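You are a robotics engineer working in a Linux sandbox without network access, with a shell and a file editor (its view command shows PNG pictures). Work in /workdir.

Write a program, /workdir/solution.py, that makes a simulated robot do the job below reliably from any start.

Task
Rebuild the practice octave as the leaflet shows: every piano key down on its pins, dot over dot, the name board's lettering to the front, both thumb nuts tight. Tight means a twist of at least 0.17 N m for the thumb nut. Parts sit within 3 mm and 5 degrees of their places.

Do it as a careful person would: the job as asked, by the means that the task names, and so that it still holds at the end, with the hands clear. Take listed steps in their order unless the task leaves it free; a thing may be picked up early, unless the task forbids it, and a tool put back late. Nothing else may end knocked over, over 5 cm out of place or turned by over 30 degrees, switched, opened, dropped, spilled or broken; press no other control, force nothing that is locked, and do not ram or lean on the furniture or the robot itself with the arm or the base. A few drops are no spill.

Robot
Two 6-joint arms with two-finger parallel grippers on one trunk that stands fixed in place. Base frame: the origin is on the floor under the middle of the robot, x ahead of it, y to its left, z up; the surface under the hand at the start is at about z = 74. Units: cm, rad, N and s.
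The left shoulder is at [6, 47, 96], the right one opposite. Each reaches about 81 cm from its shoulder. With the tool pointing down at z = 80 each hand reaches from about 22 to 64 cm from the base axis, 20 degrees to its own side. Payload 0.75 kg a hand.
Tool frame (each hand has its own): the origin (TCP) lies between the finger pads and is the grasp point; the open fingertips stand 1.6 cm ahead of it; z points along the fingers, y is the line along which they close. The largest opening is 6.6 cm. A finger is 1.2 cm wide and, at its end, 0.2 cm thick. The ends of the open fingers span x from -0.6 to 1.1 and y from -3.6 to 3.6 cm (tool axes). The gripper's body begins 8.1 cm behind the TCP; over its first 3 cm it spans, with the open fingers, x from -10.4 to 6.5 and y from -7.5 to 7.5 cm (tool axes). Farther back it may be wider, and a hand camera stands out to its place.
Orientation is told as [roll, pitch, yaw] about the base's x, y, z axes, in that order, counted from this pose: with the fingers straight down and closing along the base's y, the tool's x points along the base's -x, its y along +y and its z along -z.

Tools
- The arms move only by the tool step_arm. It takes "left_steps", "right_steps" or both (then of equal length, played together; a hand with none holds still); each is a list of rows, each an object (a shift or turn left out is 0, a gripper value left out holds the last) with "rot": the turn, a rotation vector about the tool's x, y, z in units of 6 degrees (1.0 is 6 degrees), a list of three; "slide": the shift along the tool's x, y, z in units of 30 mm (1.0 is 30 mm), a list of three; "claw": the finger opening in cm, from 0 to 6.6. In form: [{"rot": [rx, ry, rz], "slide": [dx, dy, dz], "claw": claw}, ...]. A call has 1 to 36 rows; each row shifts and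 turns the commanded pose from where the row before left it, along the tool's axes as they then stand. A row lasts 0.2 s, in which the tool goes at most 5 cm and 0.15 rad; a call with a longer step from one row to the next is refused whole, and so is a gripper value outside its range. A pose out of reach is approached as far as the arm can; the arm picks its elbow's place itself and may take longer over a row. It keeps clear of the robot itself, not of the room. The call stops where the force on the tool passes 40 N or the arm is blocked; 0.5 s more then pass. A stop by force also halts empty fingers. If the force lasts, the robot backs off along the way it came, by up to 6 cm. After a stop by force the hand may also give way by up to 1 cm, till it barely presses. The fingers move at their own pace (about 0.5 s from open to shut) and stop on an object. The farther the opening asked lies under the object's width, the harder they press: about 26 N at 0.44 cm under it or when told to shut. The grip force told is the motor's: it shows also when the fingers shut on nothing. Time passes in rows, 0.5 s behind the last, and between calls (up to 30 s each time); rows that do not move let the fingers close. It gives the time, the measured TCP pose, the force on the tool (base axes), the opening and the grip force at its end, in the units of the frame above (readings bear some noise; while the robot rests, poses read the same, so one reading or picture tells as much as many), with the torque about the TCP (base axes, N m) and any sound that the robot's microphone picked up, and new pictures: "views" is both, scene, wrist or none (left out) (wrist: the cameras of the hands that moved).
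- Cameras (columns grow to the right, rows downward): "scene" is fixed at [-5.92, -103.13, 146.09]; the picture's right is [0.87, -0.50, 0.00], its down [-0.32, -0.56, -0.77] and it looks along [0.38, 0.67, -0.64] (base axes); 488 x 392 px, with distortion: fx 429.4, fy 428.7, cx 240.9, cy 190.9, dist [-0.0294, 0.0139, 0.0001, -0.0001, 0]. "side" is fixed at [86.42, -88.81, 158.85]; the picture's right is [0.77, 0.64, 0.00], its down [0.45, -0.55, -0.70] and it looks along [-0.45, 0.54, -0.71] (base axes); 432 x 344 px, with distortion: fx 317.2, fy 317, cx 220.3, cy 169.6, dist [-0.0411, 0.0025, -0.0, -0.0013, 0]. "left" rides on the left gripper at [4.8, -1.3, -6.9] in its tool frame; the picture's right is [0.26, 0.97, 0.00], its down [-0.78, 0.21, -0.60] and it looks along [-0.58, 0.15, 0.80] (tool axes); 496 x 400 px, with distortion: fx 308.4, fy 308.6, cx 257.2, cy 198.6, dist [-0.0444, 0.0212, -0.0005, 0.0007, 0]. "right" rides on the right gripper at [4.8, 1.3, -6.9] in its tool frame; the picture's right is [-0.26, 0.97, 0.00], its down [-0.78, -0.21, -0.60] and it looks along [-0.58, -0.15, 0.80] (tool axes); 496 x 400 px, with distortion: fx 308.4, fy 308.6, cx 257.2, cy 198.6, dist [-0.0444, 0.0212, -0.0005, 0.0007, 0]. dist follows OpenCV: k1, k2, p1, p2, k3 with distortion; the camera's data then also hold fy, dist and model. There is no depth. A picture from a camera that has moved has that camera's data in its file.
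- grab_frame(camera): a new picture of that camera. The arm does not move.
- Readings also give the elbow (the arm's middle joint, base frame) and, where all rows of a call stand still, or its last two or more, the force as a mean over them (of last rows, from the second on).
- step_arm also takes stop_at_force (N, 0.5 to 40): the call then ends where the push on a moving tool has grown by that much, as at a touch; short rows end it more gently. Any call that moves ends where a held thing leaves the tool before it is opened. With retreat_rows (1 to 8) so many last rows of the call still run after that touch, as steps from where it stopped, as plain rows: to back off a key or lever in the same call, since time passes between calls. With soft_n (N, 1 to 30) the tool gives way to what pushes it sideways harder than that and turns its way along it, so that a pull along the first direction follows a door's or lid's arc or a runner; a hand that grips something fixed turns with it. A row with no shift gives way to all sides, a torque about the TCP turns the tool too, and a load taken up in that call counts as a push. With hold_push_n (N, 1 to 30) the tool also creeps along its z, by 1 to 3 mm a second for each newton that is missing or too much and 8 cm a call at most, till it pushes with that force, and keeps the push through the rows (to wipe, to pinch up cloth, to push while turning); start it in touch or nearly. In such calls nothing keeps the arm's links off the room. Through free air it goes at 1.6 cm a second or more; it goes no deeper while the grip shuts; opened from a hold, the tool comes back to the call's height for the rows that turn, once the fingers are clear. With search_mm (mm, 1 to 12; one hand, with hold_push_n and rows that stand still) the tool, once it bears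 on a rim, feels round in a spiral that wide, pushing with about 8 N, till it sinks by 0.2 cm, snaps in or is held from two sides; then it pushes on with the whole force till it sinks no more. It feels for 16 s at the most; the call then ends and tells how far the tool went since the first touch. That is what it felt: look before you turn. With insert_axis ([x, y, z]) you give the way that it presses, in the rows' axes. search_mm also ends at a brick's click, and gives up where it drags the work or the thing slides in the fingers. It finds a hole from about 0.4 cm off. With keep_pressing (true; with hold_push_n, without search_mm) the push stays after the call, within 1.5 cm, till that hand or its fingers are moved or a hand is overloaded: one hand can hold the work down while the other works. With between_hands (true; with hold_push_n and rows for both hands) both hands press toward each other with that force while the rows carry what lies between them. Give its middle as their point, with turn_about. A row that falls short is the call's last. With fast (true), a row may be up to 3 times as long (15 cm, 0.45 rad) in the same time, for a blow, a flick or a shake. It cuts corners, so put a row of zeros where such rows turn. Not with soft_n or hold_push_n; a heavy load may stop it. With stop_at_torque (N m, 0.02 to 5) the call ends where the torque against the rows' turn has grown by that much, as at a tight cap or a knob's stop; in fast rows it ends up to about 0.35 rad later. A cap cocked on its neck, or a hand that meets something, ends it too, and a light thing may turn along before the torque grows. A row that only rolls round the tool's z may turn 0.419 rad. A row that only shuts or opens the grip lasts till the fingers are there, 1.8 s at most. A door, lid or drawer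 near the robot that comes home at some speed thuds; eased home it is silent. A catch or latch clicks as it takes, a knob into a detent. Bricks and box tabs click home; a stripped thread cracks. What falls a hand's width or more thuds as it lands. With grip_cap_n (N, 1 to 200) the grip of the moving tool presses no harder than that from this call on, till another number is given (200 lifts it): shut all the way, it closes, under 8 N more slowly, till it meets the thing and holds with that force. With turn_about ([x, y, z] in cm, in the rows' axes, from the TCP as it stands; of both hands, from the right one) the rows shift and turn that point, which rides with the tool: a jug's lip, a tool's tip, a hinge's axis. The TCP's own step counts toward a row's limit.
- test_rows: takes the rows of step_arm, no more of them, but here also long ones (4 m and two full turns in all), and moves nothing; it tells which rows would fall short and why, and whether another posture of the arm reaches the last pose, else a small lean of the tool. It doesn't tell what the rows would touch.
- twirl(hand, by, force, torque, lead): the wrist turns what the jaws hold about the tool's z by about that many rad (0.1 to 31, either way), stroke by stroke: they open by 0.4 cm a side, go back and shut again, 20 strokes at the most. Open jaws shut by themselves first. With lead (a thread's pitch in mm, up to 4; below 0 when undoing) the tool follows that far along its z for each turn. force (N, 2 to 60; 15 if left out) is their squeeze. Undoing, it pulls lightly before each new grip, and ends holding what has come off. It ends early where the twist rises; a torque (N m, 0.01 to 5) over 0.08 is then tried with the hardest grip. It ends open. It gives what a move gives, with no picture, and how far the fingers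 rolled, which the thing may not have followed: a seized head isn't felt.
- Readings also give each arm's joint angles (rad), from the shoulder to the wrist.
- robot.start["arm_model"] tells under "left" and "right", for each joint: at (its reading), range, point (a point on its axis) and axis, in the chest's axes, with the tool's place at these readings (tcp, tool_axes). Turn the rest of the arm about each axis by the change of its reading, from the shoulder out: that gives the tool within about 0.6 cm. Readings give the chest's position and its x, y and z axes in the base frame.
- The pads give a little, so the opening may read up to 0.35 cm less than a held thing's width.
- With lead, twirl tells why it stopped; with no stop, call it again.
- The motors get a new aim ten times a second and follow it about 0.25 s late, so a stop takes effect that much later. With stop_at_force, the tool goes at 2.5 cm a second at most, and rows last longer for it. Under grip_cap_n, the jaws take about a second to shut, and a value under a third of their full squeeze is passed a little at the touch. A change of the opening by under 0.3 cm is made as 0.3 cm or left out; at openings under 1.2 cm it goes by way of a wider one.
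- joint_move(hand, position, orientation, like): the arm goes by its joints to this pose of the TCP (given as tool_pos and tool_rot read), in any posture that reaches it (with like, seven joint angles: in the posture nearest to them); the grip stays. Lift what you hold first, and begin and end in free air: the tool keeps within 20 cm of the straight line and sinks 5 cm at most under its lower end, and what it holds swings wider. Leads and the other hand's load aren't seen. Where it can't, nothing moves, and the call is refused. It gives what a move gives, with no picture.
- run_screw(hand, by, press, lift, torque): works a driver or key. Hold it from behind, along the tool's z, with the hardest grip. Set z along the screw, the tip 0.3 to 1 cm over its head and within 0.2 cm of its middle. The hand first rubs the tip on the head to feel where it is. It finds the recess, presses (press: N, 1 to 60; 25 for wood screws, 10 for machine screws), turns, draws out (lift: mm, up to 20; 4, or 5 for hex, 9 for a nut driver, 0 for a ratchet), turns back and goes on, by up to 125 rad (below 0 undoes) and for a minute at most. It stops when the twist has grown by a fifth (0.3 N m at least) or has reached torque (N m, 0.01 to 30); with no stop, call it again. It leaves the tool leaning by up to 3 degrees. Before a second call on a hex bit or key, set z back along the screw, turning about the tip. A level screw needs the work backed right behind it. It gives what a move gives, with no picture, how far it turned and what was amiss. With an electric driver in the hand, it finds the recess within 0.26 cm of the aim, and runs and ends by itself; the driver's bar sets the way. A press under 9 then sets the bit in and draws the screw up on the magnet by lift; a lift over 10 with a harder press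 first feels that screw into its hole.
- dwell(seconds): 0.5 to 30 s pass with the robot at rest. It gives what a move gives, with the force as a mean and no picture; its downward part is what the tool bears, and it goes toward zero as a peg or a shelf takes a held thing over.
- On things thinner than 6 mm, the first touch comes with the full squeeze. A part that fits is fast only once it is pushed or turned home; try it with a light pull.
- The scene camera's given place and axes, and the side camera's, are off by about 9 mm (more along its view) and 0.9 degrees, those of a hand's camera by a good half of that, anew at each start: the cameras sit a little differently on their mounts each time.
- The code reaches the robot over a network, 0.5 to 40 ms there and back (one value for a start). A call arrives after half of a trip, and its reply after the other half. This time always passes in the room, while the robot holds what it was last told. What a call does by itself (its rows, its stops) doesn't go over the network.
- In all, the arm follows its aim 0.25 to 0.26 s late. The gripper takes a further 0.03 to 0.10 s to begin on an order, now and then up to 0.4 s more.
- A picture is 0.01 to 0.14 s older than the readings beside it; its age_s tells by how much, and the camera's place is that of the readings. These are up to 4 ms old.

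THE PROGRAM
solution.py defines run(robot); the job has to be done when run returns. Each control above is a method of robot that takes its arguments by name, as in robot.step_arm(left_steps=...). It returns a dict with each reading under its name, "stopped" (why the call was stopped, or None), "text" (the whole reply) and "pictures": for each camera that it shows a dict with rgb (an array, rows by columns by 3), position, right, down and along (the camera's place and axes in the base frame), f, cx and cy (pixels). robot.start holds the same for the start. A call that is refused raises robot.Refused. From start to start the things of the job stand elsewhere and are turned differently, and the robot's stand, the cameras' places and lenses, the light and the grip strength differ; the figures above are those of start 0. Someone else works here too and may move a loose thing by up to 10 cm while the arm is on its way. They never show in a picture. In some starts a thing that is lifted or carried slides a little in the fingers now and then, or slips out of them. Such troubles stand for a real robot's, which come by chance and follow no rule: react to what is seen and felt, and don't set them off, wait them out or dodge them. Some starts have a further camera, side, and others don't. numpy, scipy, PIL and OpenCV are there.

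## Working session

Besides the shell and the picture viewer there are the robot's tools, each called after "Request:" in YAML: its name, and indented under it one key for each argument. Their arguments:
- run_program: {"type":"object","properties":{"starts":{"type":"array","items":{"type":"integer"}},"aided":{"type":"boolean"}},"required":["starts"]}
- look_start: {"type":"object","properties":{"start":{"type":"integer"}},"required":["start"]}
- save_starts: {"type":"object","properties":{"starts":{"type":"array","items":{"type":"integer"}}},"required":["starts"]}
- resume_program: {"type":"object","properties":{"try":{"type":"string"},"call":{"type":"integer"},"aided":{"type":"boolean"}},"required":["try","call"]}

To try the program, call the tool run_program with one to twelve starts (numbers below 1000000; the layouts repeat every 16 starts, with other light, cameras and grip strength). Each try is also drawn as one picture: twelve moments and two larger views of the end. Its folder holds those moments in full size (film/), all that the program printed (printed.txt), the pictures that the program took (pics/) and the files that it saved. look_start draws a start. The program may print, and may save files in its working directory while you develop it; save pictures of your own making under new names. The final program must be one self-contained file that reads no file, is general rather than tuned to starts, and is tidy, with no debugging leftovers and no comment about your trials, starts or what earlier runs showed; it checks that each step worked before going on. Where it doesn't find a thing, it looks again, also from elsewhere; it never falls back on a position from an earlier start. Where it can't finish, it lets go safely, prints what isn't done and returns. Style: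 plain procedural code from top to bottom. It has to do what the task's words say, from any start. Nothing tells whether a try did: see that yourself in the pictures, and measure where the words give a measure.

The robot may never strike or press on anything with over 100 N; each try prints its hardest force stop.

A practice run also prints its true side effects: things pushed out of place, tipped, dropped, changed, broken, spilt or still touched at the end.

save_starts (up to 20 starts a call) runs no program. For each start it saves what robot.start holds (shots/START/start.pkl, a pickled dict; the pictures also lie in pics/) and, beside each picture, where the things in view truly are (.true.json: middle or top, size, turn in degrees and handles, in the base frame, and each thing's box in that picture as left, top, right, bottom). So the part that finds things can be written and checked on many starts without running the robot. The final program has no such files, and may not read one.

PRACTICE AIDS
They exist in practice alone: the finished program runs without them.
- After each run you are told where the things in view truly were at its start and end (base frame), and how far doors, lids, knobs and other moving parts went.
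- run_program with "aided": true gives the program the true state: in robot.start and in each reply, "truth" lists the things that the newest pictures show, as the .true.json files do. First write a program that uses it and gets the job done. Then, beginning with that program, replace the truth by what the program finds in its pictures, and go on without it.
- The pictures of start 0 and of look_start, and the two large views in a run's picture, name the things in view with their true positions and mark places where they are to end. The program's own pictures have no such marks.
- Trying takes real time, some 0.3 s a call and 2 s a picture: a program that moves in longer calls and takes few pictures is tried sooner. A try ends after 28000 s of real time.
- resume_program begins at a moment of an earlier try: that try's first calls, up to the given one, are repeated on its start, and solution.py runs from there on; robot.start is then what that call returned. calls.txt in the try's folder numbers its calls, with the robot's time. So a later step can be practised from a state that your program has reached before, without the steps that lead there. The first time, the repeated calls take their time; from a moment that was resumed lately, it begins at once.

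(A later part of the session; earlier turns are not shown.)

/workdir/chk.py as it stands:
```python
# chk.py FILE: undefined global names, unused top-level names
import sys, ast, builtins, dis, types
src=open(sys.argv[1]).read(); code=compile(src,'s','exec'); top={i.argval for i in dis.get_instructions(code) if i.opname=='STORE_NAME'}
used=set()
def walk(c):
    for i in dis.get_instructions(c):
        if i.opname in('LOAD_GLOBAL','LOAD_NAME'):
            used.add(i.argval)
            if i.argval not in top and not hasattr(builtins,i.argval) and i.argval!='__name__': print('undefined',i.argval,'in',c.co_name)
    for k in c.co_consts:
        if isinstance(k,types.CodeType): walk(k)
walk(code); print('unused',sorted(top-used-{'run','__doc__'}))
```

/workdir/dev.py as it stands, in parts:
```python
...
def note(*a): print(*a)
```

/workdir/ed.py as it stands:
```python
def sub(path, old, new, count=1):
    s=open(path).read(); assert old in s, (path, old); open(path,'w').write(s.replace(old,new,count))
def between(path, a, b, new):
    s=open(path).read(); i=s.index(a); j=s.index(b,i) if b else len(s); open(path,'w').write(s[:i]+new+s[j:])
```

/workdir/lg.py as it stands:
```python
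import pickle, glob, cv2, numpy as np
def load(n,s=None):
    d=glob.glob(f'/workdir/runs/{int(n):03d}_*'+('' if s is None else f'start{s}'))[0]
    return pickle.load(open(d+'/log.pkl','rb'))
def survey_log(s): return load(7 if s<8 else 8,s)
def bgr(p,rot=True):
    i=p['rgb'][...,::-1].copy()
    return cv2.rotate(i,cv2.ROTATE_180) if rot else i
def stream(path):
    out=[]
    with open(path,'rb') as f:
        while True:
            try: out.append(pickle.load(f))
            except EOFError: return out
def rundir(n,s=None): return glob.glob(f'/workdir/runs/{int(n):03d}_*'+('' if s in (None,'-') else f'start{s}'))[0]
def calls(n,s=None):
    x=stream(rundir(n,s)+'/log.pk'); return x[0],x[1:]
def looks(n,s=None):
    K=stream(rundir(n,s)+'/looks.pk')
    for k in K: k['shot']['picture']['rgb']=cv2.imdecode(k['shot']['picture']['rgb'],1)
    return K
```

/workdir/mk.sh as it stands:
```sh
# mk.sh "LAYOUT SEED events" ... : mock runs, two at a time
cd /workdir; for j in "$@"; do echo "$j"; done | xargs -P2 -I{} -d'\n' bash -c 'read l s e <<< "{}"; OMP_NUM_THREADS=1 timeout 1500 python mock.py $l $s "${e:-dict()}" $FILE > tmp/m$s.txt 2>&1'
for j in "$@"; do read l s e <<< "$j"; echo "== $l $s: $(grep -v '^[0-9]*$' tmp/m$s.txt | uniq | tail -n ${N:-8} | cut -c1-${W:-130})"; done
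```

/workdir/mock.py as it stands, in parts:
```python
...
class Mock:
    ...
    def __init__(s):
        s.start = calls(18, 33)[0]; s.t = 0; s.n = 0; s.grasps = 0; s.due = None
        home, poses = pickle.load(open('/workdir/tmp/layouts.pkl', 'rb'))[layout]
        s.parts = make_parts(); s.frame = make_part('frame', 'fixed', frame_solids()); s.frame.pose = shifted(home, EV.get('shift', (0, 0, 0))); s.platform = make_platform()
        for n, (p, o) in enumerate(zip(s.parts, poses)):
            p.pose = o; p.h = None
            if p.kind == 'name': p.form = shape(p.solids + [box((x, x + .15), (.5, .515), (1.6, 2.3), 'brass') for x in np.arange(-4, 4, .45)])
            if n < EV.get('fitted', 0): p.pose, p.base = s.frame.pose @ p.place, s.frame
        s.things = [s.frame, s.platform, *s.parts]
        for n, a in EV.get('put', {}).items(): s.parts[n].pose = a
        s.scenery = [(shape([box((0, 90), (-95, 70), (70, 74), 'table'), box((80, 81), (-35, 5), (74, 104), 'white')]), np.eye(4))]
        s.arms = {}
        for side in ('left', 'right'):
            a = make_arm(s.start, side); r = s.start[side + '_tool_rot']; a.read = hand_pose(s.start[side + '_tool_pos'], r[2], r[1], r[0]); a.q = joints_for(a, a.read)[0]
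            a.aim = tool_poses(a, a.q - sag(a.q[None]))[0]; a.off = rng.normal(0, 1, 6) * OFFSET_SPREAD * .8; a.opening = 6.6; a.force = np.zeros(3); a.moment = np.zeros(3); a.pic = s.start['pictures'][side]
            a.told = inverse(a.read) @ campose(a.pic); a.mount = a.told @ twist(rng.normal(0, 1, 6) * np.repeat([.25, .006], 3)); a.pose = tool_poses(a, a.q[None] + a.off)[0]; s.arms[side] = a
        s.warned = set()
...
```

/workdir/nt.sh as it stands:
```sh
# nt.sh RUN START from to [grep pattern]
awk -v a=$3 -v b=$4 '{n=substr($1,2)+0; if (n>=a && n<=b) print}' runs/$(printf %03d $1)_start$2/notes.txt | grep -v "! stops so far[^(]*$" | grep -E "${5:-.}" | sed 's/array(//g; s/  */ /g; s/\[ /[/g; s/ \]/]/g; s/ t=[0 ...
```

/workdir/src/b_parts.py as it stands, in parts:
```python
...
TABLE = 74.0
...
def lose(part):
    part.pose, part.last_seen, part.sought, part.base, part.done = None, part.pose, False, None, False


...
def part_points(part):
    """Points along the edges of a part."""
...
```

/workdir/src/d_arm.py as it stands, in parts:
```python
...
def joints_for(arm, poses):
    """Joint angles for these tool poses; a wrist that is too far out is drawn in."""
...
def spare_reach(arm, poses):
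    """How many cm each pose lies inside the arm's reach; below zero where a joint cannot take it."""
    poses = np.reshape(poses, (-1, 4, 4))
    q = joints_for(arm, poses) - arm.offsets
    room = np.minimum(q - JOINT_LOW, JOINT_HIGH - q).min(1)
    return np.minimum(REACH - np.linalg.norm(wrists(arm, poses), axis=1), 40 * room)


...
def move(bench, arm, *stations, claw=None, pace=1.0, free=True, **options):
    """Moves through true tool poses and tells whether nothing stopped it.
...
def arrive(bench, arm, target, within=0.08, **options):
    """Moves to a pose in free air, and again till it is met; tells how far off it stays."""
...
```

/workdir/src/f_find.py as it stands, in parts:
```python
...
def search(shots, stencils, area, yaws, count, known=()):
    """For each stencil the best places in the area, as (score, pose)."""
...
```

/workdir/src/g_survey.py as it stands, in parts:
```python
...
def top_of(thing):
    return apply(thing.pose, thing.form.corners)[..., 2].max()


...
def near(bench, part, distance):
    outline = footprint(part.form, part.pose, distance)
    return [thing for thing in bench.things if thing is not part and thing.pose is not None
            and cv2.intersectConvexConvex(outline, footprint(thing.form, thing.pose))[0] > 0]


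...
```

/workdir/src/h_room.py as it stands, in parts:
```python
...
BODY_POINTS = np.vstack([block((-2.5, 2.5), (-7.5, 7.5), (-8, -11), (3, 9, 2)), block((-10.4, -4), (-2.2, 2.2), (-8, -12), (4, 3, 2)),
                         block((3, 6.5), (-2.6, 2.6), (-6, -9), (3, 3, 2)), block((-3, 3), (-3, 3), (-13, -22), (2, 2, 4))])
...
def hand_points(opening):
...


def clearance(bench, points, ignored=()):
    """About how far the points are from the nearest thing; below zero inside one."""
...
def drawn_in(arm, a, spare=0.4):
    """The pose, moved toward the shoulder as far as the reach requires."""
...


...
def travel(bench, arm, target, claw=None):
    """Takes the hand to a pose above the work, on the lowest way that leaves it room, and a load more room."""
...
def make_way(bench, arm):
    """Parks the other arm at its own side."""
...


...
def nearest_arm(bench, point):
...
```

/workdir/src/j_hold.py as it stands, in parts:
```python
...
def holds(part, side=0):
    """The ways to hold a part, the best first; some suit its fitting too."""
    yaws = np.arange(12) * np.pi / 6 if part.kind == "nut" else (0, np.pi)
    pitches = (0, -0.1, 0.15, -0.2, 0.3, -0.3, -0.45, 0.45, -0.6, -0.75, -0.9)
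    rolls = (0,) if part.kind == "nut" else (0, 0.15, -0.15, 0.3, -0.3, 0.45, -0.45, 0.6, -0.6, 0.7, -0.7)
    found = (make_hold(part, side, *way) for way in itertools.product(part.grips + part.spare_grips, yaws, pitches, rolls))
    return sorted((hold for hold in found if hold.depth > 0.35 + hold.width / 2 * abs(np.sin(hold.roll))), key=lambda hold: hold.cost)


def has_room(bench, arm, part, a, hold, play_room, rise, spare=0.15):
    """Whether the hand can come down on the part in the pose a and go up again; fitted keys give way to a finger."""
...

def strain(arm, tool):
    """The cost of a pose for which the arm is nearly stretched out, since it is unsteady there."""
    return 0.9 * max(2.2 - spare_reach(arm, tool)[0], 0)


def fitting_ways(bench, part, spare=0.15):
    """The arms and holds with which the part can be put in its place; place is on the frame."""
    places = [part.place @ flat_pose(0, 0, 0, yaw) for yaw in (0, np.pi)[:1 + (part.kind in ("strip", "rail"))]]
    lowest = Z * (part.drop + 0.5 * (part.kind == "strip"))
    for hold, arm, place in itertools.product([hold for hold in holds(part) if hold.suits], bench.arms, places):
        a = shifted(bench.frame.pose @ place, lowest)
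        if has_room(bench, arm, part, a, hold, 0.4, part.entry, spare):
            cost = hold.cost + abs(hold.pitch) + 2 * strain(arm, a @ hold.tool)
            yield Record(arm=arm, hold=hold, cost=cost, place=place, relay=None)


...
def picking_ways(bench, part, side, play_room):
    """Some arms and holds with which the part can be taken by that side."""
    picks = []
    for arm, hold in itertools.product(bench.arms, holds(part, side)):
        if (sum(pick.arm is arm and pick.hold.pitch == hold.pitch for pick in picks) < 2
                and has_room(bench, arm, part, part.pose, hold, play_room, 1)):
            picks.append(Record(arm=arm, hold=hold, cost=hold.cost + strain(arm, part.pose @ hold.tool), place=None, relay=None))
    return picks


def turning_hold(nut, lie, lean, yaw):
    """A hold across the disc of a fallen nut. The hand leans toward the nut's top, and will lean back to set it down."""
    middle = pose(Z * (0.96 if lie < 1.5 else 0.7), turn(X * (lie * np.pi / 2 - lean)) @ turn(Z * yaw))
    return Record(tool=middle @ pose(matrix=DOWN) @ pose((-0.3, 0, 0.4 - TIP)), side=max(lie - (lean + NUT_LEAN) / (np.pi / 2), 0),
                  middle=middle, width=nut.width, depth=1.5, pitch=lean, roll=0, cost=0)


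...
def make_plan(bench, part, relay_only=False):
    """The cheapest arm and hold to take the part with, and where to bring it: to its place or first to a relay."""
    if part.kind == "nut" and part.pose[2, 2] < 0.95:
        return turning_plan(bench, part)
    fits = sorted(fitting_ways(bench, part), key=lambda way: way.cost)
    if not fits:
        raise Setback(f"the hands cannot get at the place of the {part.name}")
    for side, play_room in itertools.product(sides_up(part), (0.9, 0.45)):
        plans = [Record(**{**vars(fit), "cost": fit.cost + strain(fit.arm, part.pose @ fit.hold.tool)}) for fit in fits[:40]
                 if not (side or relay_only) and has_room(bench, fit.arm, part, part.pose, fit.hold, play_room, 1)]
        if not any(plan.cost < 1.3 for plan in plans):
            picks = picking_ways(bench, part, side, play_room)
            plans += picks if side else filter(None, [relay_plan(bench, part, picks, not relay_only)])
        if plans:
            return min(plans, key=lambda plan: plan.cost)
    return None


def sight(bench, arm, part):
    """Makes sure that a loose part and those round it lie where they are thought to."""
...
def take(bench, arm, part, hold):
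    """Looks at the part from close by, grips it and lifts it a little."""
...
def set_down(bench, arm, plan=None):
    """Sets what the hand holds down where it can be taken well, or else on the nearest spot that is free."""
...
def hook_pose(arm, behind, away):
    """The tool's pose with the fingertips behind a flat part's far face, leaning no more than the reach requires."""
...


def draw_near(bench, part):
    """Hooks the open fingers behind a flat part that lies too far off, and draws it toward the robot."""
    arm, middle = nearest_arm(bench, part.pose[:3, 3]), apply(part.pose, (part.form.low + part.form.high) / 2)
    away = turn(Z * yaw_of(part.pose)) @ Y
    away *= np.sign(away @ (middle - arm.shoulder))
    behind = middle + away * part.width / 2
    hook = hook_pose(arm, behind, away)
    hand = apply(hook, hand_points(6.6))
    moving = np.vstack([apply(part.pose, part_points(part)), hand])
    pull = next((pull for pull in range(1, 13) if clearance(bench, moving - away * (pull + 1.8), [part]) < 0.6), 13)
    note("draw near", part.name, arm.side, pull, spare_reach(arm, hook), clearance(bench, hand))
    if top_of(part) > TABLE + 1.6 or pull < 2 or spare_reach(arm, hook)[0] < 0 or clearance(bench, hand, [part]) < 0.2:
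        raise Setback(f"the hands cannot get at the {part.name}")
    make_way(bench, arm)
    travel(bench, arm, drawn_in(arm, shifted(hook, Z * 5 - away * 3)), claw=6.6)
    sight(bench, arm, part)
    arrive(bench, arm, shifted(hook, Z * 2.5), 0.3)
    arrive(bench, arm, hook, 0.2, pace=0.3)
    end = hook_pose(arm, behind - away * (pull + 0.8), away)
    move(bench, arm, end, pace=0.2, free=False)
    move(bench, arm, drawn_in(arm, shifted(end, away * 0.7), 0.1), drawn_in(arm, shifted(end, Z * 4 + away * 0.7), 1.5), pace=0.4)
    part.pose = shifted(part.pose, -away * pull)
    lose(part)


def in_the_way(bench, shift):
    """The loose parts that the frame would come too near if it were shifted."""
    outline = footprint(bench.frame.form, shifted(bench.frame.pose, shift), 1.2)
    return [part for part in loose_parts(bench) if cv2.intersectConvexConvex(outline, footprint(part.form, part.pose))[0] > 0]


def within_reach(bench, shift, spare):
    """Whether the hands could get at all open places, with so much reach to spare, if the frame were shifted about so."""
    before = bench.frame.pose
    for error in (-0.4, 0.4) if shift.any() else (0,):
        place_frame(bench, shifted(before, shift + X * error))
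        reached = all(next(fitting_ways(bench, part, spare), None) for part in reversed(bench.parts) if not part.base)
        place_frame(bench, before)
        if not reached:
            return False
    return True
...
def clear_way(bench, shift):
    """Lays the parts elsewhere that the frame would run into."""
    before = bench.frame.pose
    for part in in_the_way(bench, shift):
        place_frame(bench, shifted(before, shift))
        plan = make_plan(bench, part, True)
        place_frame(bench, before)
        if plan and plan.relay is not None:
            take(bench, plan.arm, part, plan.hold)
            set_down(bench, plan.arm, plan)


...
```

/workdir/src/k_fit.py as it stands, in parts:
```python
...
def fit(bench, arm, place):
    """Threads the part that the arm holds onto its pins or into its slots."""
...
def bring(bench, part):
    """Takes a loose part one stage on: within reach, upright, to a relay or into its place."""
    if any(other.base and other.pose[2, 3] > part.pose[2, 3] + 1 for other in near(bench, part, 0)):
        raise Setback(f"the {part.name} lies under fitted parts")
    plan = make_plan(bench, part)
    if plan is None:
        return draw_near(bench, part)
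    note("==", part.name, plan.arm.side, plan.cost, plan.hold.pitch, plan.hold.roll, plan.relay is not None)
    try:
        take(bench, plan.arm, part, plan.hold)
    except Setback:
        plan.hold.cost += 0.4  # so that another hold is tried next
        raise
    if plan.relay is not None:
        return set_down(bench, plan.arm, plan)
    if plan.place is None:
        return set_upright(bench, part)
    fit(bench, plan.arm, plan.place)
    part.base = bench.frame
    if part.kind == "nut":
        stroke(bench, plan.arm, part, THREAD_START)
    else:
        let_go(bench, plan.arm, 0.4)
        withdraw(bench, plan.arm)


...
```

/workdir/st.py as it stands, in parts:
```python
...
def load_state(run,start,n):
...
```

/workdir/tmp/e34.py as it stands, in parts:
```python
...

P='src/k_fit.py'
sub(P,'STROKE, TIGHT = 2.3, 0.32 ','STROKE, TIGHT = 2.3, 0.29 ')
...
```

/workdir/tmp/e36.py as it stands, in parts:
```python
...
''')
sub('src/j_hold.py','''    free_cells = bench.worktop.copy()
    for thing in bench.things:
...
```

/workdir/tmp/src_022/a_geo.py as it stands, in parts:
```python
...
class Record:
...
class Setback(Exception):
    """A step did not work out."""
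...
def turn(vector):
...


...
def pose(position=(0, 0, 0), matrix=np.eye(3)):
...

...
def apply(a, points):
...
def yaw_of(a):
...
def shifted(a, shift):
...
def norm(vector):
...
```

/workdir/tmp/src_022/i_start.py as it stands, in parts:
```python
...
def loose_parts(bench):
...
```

```bash
cd /workdir && cat > tmp/e37.py <<'E'
from ed import *
sub('src/j_hold.py','''(0, 0.15, -0.15, 0.3, -0.3, 0.45, -0.45, 0.6, -0.6, 0.7, -0.7)''','''(0, *np.outer((0.15, 0.3, 0.45, 0.6, 0.7, 0.8, 0.9), (1, -1)).ravel())''')
between('src/j_hold.py','def draw_near(bench, part):','def in_the_way','''def draw_near(bench, part):
    """Hooks the open fingers behind a flat part that lies too far off and draws it nearer; tells whether that could be done."""
    arm, middle = nearest_arm(bench, part.pose[:3, 3]), apply(part.pose, (part.form.low + part.form.high) / 2)
    away = turn(Z * yaw_of(part.pose)) @ Y
    away *= np.sign(away @ (middle - arm.shoulder))
    behind = middle + away * part.width / 2
    hook = hook_pose(arm, behind, away)
    hand = apply(hook, hand_points(6.6))
    moving = np.vstack([apply(part.pose, part_points(part)), hand])
    pulls = [way * next((length for length in range(1, 11) if clearance(bench, moving + way * (length + 1.8), [part]) < 0.6), 11)
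             for way in (turn(Z * angle) @ -away for angle in (0, 0.2, -0.2, 0.4, -0.4))]
    pull = min(pulls, key=lambda pull: pull @ away)
    note("draw near", part.name, arm.side, pull, spare_reach(arm, hook), clearance(bench, hand))
    if (top_of(part) > TABLE + 2.3 or norm(pull) < 1.5 or norm((middle - arm.shoulder)[:2]) < 57
            or spare_reach(arm, hook)[0] < 0 or clearance(bench, hand, [part]) < 0.2):
        return False
    make_way(bench, arm)
    travel(bench, arm, drawn_in(arm, shifted(hook, Z * 5 - away * 3)), claw=6.6)
    sight(bench, arm, part)
    arrive(bench, arm, shifted(hook, Z * 2.5), 0.3)
    arrive(bench, arm, hook, 0.2, pace=0.3)
    end = hook_pose(arm, behind + pull - away * 0.8, away)
    move(bench, arm, end, pace=0.2, free=False)
    move(bench, arm, drawn_in(arm, shifted(end, away * 0.7), 0.1), drawn_in(arm, shifted(end, Z * 4 + away * 0.7), 1.5), pace=0.4)
    part.pose = shifted(part.pose, pull)
    lose(part)
    return True


def lay_aside(bench, part, plan):
    """Takes a part out of the way; tells whether the plan allowed that."""
    if plan is None or plan.relay is None:
        return False
    take(bench, plan.arm, part, plan.hold)
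    set_down(bench, plan.arm, plan)
    return True


def make_room(bench, part):
    """Lays the nearest loose part elsewhere that may keep the hands from this one."""
    others = [other for distance in (1, 2.5, 5) for other in near(bench, part, distance) if other in loose_parts(bench)]
    if not any(lay_aside(bench, other, make_plan(bench, other, True)) for other in dict.fromkeys(others)):
        raise Setback(f"the hands cannot get at the {part.name}")


''')
sub('src/j_hold.py','''        if plan and plan.relay is not None:
            take(bench, plan.arm, part, plan.hold)
            set_down(bench, plan.arm, plan)''','''        lay_aside(bench, part, plan)''')
sub('src/k_fit.py','''        return draw_near(bench, part)
''','''        return draw_near(bench, part) or make_room(bench, part)
''')
sub('src/j_hold.py','top_of(part) > TABLE + 2.3 or','top_of(part) > TABLE + 1.9 or')
E
python - < tmp/e37.py; cat > t_far.py <<'E'
# far parts with random joint offsets: python t_far.py "layouts" n
from st import *
import dev, lg, re
for f in ('make_way','travel','sight','arrive','move'): setattr(dev,f,lambda *a,**k:None)
dev.lose=lambda p:None
N=[]
dev.note=lambda *a: N.append(a)
LAY=pickle.load(open('tmp/layouts.pkl','rb')); rng=np.random.default_rng(0)
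SH={0:(1.5,0),1:(-2,-1),2:(-2,-1),3:(-1,-2),4:(-1.5,1),5:(-2.5,-1),6:(-2,-1),7:(-2.5,-1),8:(-1.5,-2),9:(-2.5,-1),10:(-1.5,-2),11:(0,0),12:(1.5,0),13:(-3,2),14:(-3.5,0),15:(2,0)}
for L in eval(sys.argv[1]):
    run,st=(19,32+L) if L<8 else (22,64+L)
    cps=sorted(int(re.search(r'state_(\d+)',f).group(1)) for f in glob.glob(lg.rundir(run,st)+'/state_*'))
    old=pickle.load(open(f'{lg.rundir(run,st)}/state_{[c for c in cps if c][0]}.pkl','rb'))
    bench=load_state(22,72,38); bench.backdrop=old['backdrop'].astype(float)
    for off,far in ((0,0),(-.025,.5)):
        for a in bench.arms: a.trim=np.eye(4); a.offsets=np.eye(6)[1]*off
        f,poses=LAY[L]; bench.frame.pose=bench.home=shifted(f,(*SH[L],0)); out=[]
        for p,a in zip(bench.parts,poses): p.pose=shifted(a,X*far); p.base=None
        for k,p in enumerate(bench.parts):
            if k>=13:
                pl=None
                for _ in range(3):
                    pl=make_plan(bench,p)
                    if pl: break
                    ok=draw_near(bench,p); out.append(f"draw{N[-1][3][:2].round(1)}{N[-1][4].round(1)}{ok}")
                    if not ok: break
                if pl is None: out.append(f'{p.kind[:2]}:NONE')
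                else:
                    sp=spare_reach(pl.arm,p.pose@pl.hold.tool)[0]
                    if sp<1.5 or abs(pl.hold.roll)>.4: out.append(f"{p.kind[:2]}:{pl.arm.side[0]} r{pl.hold.roll} p{pl.hold.pitch} s{sp:.1f}")
            p.pose=bench.frame.pose@p.place; p.base=bench.frame
        print(L,off,' | '.join(out),flush=True)
E
(python t_far.py "range(8)" > tmp/p1.txt 2>&1 &  python t_far.py "range(8,16)" > tmp/p2.txt 2>&1; wait); cat tmp/p1.txt tmp/p2.txt
```

```text
0 0 
0 -0.025 
1 0 ch:l r-0.7 p0.45 s0.8 | draw[-5.  -3.2][2.5]True
1 -0.025 draw[-5.  -0.5][-8.6]False | ch:NONE | draw[-5.9 -3.8][0.8]True
2 0 
2 -0.025 st:l r-0.45 p0 s4.1
3 0 ch:r r0 p-0.45 s1.0
3 -0.025 
4 0 ch:r r0 p-0.45 s1.1 | na:l r-0.45 p0 s1.9
4 -0.025 na:l r-0.6 p0 s4.1
5 0 ch:r r0.6 p0 s2.9 | na:l r-0.45 p0 s2.0
5 -0.025 ch:r r0.6 p0 s2.1 | na:l r-0.45 p0.15 s0.6
6 0 ch:r r-0.45 p0 s2.8
6 -0.025 ch:r r-0.45 p0 s2.4
7 0 
7 -0.025 
8 0 ch:r r0 p0.15 s0.5
8 -0.025 
9 0 
9 -0.025 
10 0 
10 -0.025 ch:r r-0.45 p0 s2.3
11 0 
11 -0.025 
12 0 na:l r0 p0.15 s0.9
12 -0.025 ch:r r0 p0.45 s1.3
13 0 ch:l r-0.45 p0.45 s2.2 | draw[-10.8  -2.1][1.2]True
13 -0.025 ch:l r0.45 p-0.6 s2.0 | draw[-10.8  -2.1][-0.8]False | ra:NONE
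14 0 ch:r r0.7 p0.15 s1.7
14 -0.025 ch:r r0.8 p0 s1.2 | draw[-2.   0.3][-8.2]False | st:NONE
15 0 
15 -0.025 
```

```bash
cd /workdir && cat > tmp/t10.py <<'E'
from st import *
import re
O=[]
for d in sorted(glob.glob('runs/0[12][890-2]_start*')):
    cps=sorted(int(re.search(r'state_(\d+)',f).group(1)) for f in glob.glob(d+'/state_*'))
    cps=[c for c in cps if 0<c<60]
    if cps and d[5:8]!='019':
        s=pickle.load(open(f'{d}/state_{cps[0]}.pkl','rb')); O+=[a['offsets'] for a in s['arms']]
O=np.array(O); print(len(O),O.mean(0),O.std(0),np.sort(O[:,1]))
s,L=lg.calls(22,77); print(s['arm_model']['left']['range'])
q=np.array([e['r'][k+'_joint angles'] for st in range(72,80) for e in lg.calls(22,st)[1] for k in ('left','right')]); print(np.sort(q[:,1])[-40:])
E
python - < tmp/t10.py; ./nt.sh 22 77 790 860 'draw|==|SETBACK|sought|!' | head;  ./nt.sh 19 33 0 2000 'draw|== (ch|ra)|SETBACK' | head
```

```text
50 [ 0.001 -0.001 -0.    -0.004  0.004 -0.006] [0.016 0.005 0.006 0.04  0.021 0.048] [-0.009 -0.009 -0.008 -0.008 -0.008 -0.008 -0.008 -0.007 -0.006 -0.006 -0.006 -0.005 -0.005 -0.005 -0.004 -0.004 -0.003 -0.003 -0.002 -0.001 -0.001 -0.001 -0.001 -0.
 -0.     0.001  0.001  0.002  0.002  0.002  0.002  0.003  0.003  0.003  0.003  0.003  0.003  0.003  0.003  0.003  0.003  0.003  0.004  0.004  0.004  0.004  0.006  0.006
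  0.006  0.008]
[[-3.05433, 3.05433], [-1.81514, 1.22173], [0.0, 0.0], [0.03491, 3.10669], [-3.05433, 3.05433], [-1.8326, 2.19911], [-3.05433, 3.05433]]
[1.168 1.168 1.168 1.168 1.168 1.171 1.171 1.171 1.173 1.173 1.175 1.175 1.175 1.175 1.175 1.175 1.178 1.178 1.178 1.18  1.18  1.18  1.18  1.182 1.183 1.189 1.189 1.192
 1.192 1.192 1.194 1.206 1.208 1.21  1.211 1.211 1.218 1.218 1.222 1.222]
[799] draw near rail right 6 [0.557] 0.43
[804] SETBACK the hand met something
[805] draw near rail right 7 [0.303] 0.43
[811] SETBACK the hand met something
[812] draw near rail right 7 [1.549] 0.3
[819] ! stopped in row 3 (right hand): the force on the tool passed its limit at 40 N (the readings are from after the stop); the commanded pose is now the measured one
[829] sought rail True 0.36 [68.155 -30.538 73.665 0.035 -0.022 -1.579]
[829] == rail right 4.17 0.15 0.15 True
[831] SETBACK the rail is not where it was
[842] sought rail True 0.67 [67.841 -40.933 74.05 0.012 0. 1.563]
[233] SETBACK the purple key is not where it was
[298] SETBACK the pink key slipped out of the hand
[334] SETBACK the pink key is not in sight
[370] SETBACK the pink key is not in sight
[406] SETBACK the pink key is not in sight
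[442] SETBACK the pink key is not in sight
[478] SETBACK the pink key is not in sight
[514] SETBACK the pink key is not in sight
```

```bash
cd /workdir && sed -i 's/for off,far in ((0,0),(-.025,.5))/for off,far in ((-.01,.4),)/' t_far.py && sed -i 's/a.off = rng.normal(0, 1, 6) \* OFFSET_SPREAD \* .8/a.off = rng.normal(0, 1, 6) * (.016, .005, .006, .04, .02, .03)/' mock.py && python t_far.py "(1,4,5,8,12,13,14)"; cat > tmp/t10.py <<'E'
from st import *
LAY=pickle.load(open('tmp/layouts.pkl','rb')); b=load_state(22,72,38); b.backdrop[:]=99
for a in b.arms: a.offsets=np.zeros(6)
f,poses=LAY[1]; b.frame.pose=shifted(f,(-2,-1,0))
for p,a in zip(b.parts,poses): p.pose=a
p=b.parts[13]; arm=b.arms[1]
r=sorted(((spare_reach(arm,[p.pose@h.tool,shifted(p.pose@h.tool,Z)]).min(),n) for n,h in enumerate(holds(p))),reverse=True)
k=0
for sp,n in r:
    h=holds(p)[n]; ok=has_room(b,arm,p,p.pose,h,.9,1)
    if ok or k<4:
        k+=1; t=p.pose@h.tool; print(round(sp,1),h.roll,h.pitch,h.middle[0,3],round(h.cost,1),round(h.depth,1),ok,joints_for(arm,t)[0].round(2),apply(t,BODY_POINTS)[:,2].min().round(1))
    if k>14: break
E
python - < tmp/t10.py
```

```text
1 -0.01 draw[-5.  -0.5][-8.5]False | ch:NONE | draw[-5.9 -3.8][1.5]True
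4 -0.01 na:l r-0.45 p0 s0.5
5 -0.01 ch:r r0.6 p0 s2.6 | na:l r-0.45 p0.15 s1.4
8 -0.01 
12 -0.01 
13 -0.01 ch:l r0.45 p-0.6 s2.8 | draw[-10.8  -2.1][0.]True
14 -0.01 ch:r r-0.7 p-0.3 s1.5 | st:l r0.3 p-0.6 s0.8
1.9 0.8 -0.3 -1.5 7.2 2.1 False [-0.57  1.14  0.86  0.    0.3   1.16] 76.9
1.7 -0.8 0.3 -1.5 7.2 2.1 False [-0.56  1.13  0.87 -0.02  0.29 -1.95] 76.7
1.4 0.9 -0.1 -1.5 7.6 2.4 False [-0.63  1.15  0.88  0.76  0.3   0.55] 75.9
1.4 0.8 -0.75 -1.5 8.1 2.0 False [-0.47  1.15  0.95 -1.45  0.35  2.31] 74.7
0.8 -0.7 0.45 -1.5 6.7 1.9 True [-0.51  1.16  0.78 -0.45  0.44 -1.62] 77.2
0.8 0.7 -0.45 -1.5 6.7 1.9 True [-0.52  1.17  0.77 -0.43  0.44  1.49] 77.5
0.7 0.7 -0.6 -1.5 7.0 1.9 True [-0.48  1.17  0.81 -0.8   0.44  1.76] 76.5
0.3 -0.7 0.3 -1.5 6.4 2.0 True [-0.55  1.18  0.73 -0.12  0.49 -1.86] 78.0
```

```bash
cd /workdir && cat > tmp/e38.py <<'E'
from ed import *
between('src/j_hold.py','def strain(arm, tool):','def fitting_ways','''def strain(arm, tools):
    """The cost of poses for which the arm is nearly stretched out, since it is unsteady there."""
    spare = spare_reach(arm, tools)
    return 0.9 * np.maximum(2.2 - spare, 0) + 4 * np.maximum(0.8 - spare, 0)


''')
sub('src/j_hold.py','2 * strain(arm, a @ hold.tool)','2 * strain(arm, a @ hold.tool)[0]')
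sub('src/j_hold.py','''        plans = [Record(**{**vars(fit), "cost": fit.cost + strain(fit.arm, part.pose @ fit.hold.tool)}) for fit in fits[:40]''','''        plans = [Record(**{**vars(fit), "cost": fit.cost + strain(fit.arm, part.pose @ fit.hold.tool)[0]}) for fit in fits[:40]''')
between('src/j_hold.py','''    picks = []
    for arm, hold in itertools.product(bench.arms, holds(part, side)):''','def turning_hold','''    picks, ways = [], holds(part, side)
    for arm in bench.arms:
        costs = strain(arm, part.pose @ np.array([hold.tool for hold in ways])) + [hold.cost for hold in ways]
        for cost, hold in sorted(zip(costs, ways), key=lambda item: item[0]):
            if (cost < 20 and sum(pick.arm is arm and pick.hold.pitch == hold.pitch for pick in picks) < 2
                    and has_room(bench, arm, part, part.pose, hold, play_room, 1, -0.5 if part.kind == "cheek" else 0.15)):
                picks.append(Record(arm=arm, hold=hold, cost=cost, place=None, relay=None))
    return picks


''')
sub('src/j_hold.py','for distance in (1, 2.5, 5) for other','for distance in (1, 3, 6, 10) for other')
E
python - < tmp/e38.py; sed -i 's/for off,far in ((-.01,.4),)/for off,far in ((0,0),(-.01,.4))/' t_far.py;  (python t_far.py "range(8)" > tmp/p1.txt 2>&1 &  python t_far.py "range(8,16)" > tmp/p2.txt 2>&1; wait); cat tmp/p1.txt tmp/p2.txt | grep ':'
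```

```text
1 0 ch:l r-0.7 p0.45 s0.8 | draw[-5.  -3.2][2.5]True
1 -0.01 ch:l r-0.7 p0.45 s-0.4 | draw[-5.9 -3.8][1.5]True
2 -0.01 st:l r-0.45 p0 s4.2
3 0 ch:r r0 p-0.45 s1.0
4 0 ch:r r0 p-0.45 s1.1 | na:l r-0.45 p0 s1.9
4 -0.01 na:l r-0.6 p0 s4.2
5 0 ch:r r0.6 p0 s2.9 | na:l r-0.45 p0 s2.0
5 -0.01 ch:r r0.6 p0 s2.6 | na:l r-0.45 p0.15 s1.4
6 0 ch:r r-0.45 p0 s2.8
6 -0.01 ch:r r-0.45 p0 s2.5
8 0 ch:r r0 p0.15 s0.9
10 -0.01 ch:l r0 p-0.75 s1.5
12 0 na:l r0 p0.15 s0.9
13 0 ch:l r-0.45 p0.45 s2.2 | draw[-10.8  -2.1][1.2]True
13 -0.01 ch:l r0.45 p-0.6 s2.8 | draw[-10.8  -2.1][0.]True
14 0 ch:r r0.7 p0.15 s2.4
14 -0.01 ch:r r0.8 p0.15 s2.2 | st:l r0.3 p-0.6 s0.8
```

```bash
cd /workdir && python - <<'E'
from ed import *
sub('src/j_hold.py','or spare_reach(arm, hook)[0] < 0 or','or spare_reach(arm, hook)[0] < -0.3 or')
E
./build.sh main.py; python chk.py solution.py | grep -v _L; time bash mk.sh "1 3 dict(fitted=13,shift=(-2,-1,0))" "13 4 dict(fitted=13,shift=(-3,2,0))"
```

```text
unused ['_os', '_refine']
== 1 3:    <mock 43> hit cheek block -0.51 0
   <mock 52> cheek block fell [ 0.004 -0.027 -0.557 -0.039 -0.022 -0.005] up [-0. -0.  1.]
   <mock 161> hit frame 3.77 -0.21
   <mock 163> hit frame 3.41 -0.21
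   <mock 164> hit frame 2.44 -0.21
The octave is rebuilt and both thumb nuts are tight.
mock: placed 20 nuts [np.float64(0.0), np.float64(0.0)] calls 391 real 78
== 13 4: Setback: the hands cannot get at the frame.
   <mock 175> hit frame 3.77 -0.22
   <mock 177> hit frame 3.52 -0.23
   <mock 178> hit frame 2.44 -0.22
The octave is rebuilt and both thumb nuts are tight.
mock: placed 20 nuts [np.float64(0.0), np.float64(0.0)] calls 418 real 85
real	1m25.938s
user	2m38.976s
sys	0m3.583s
```

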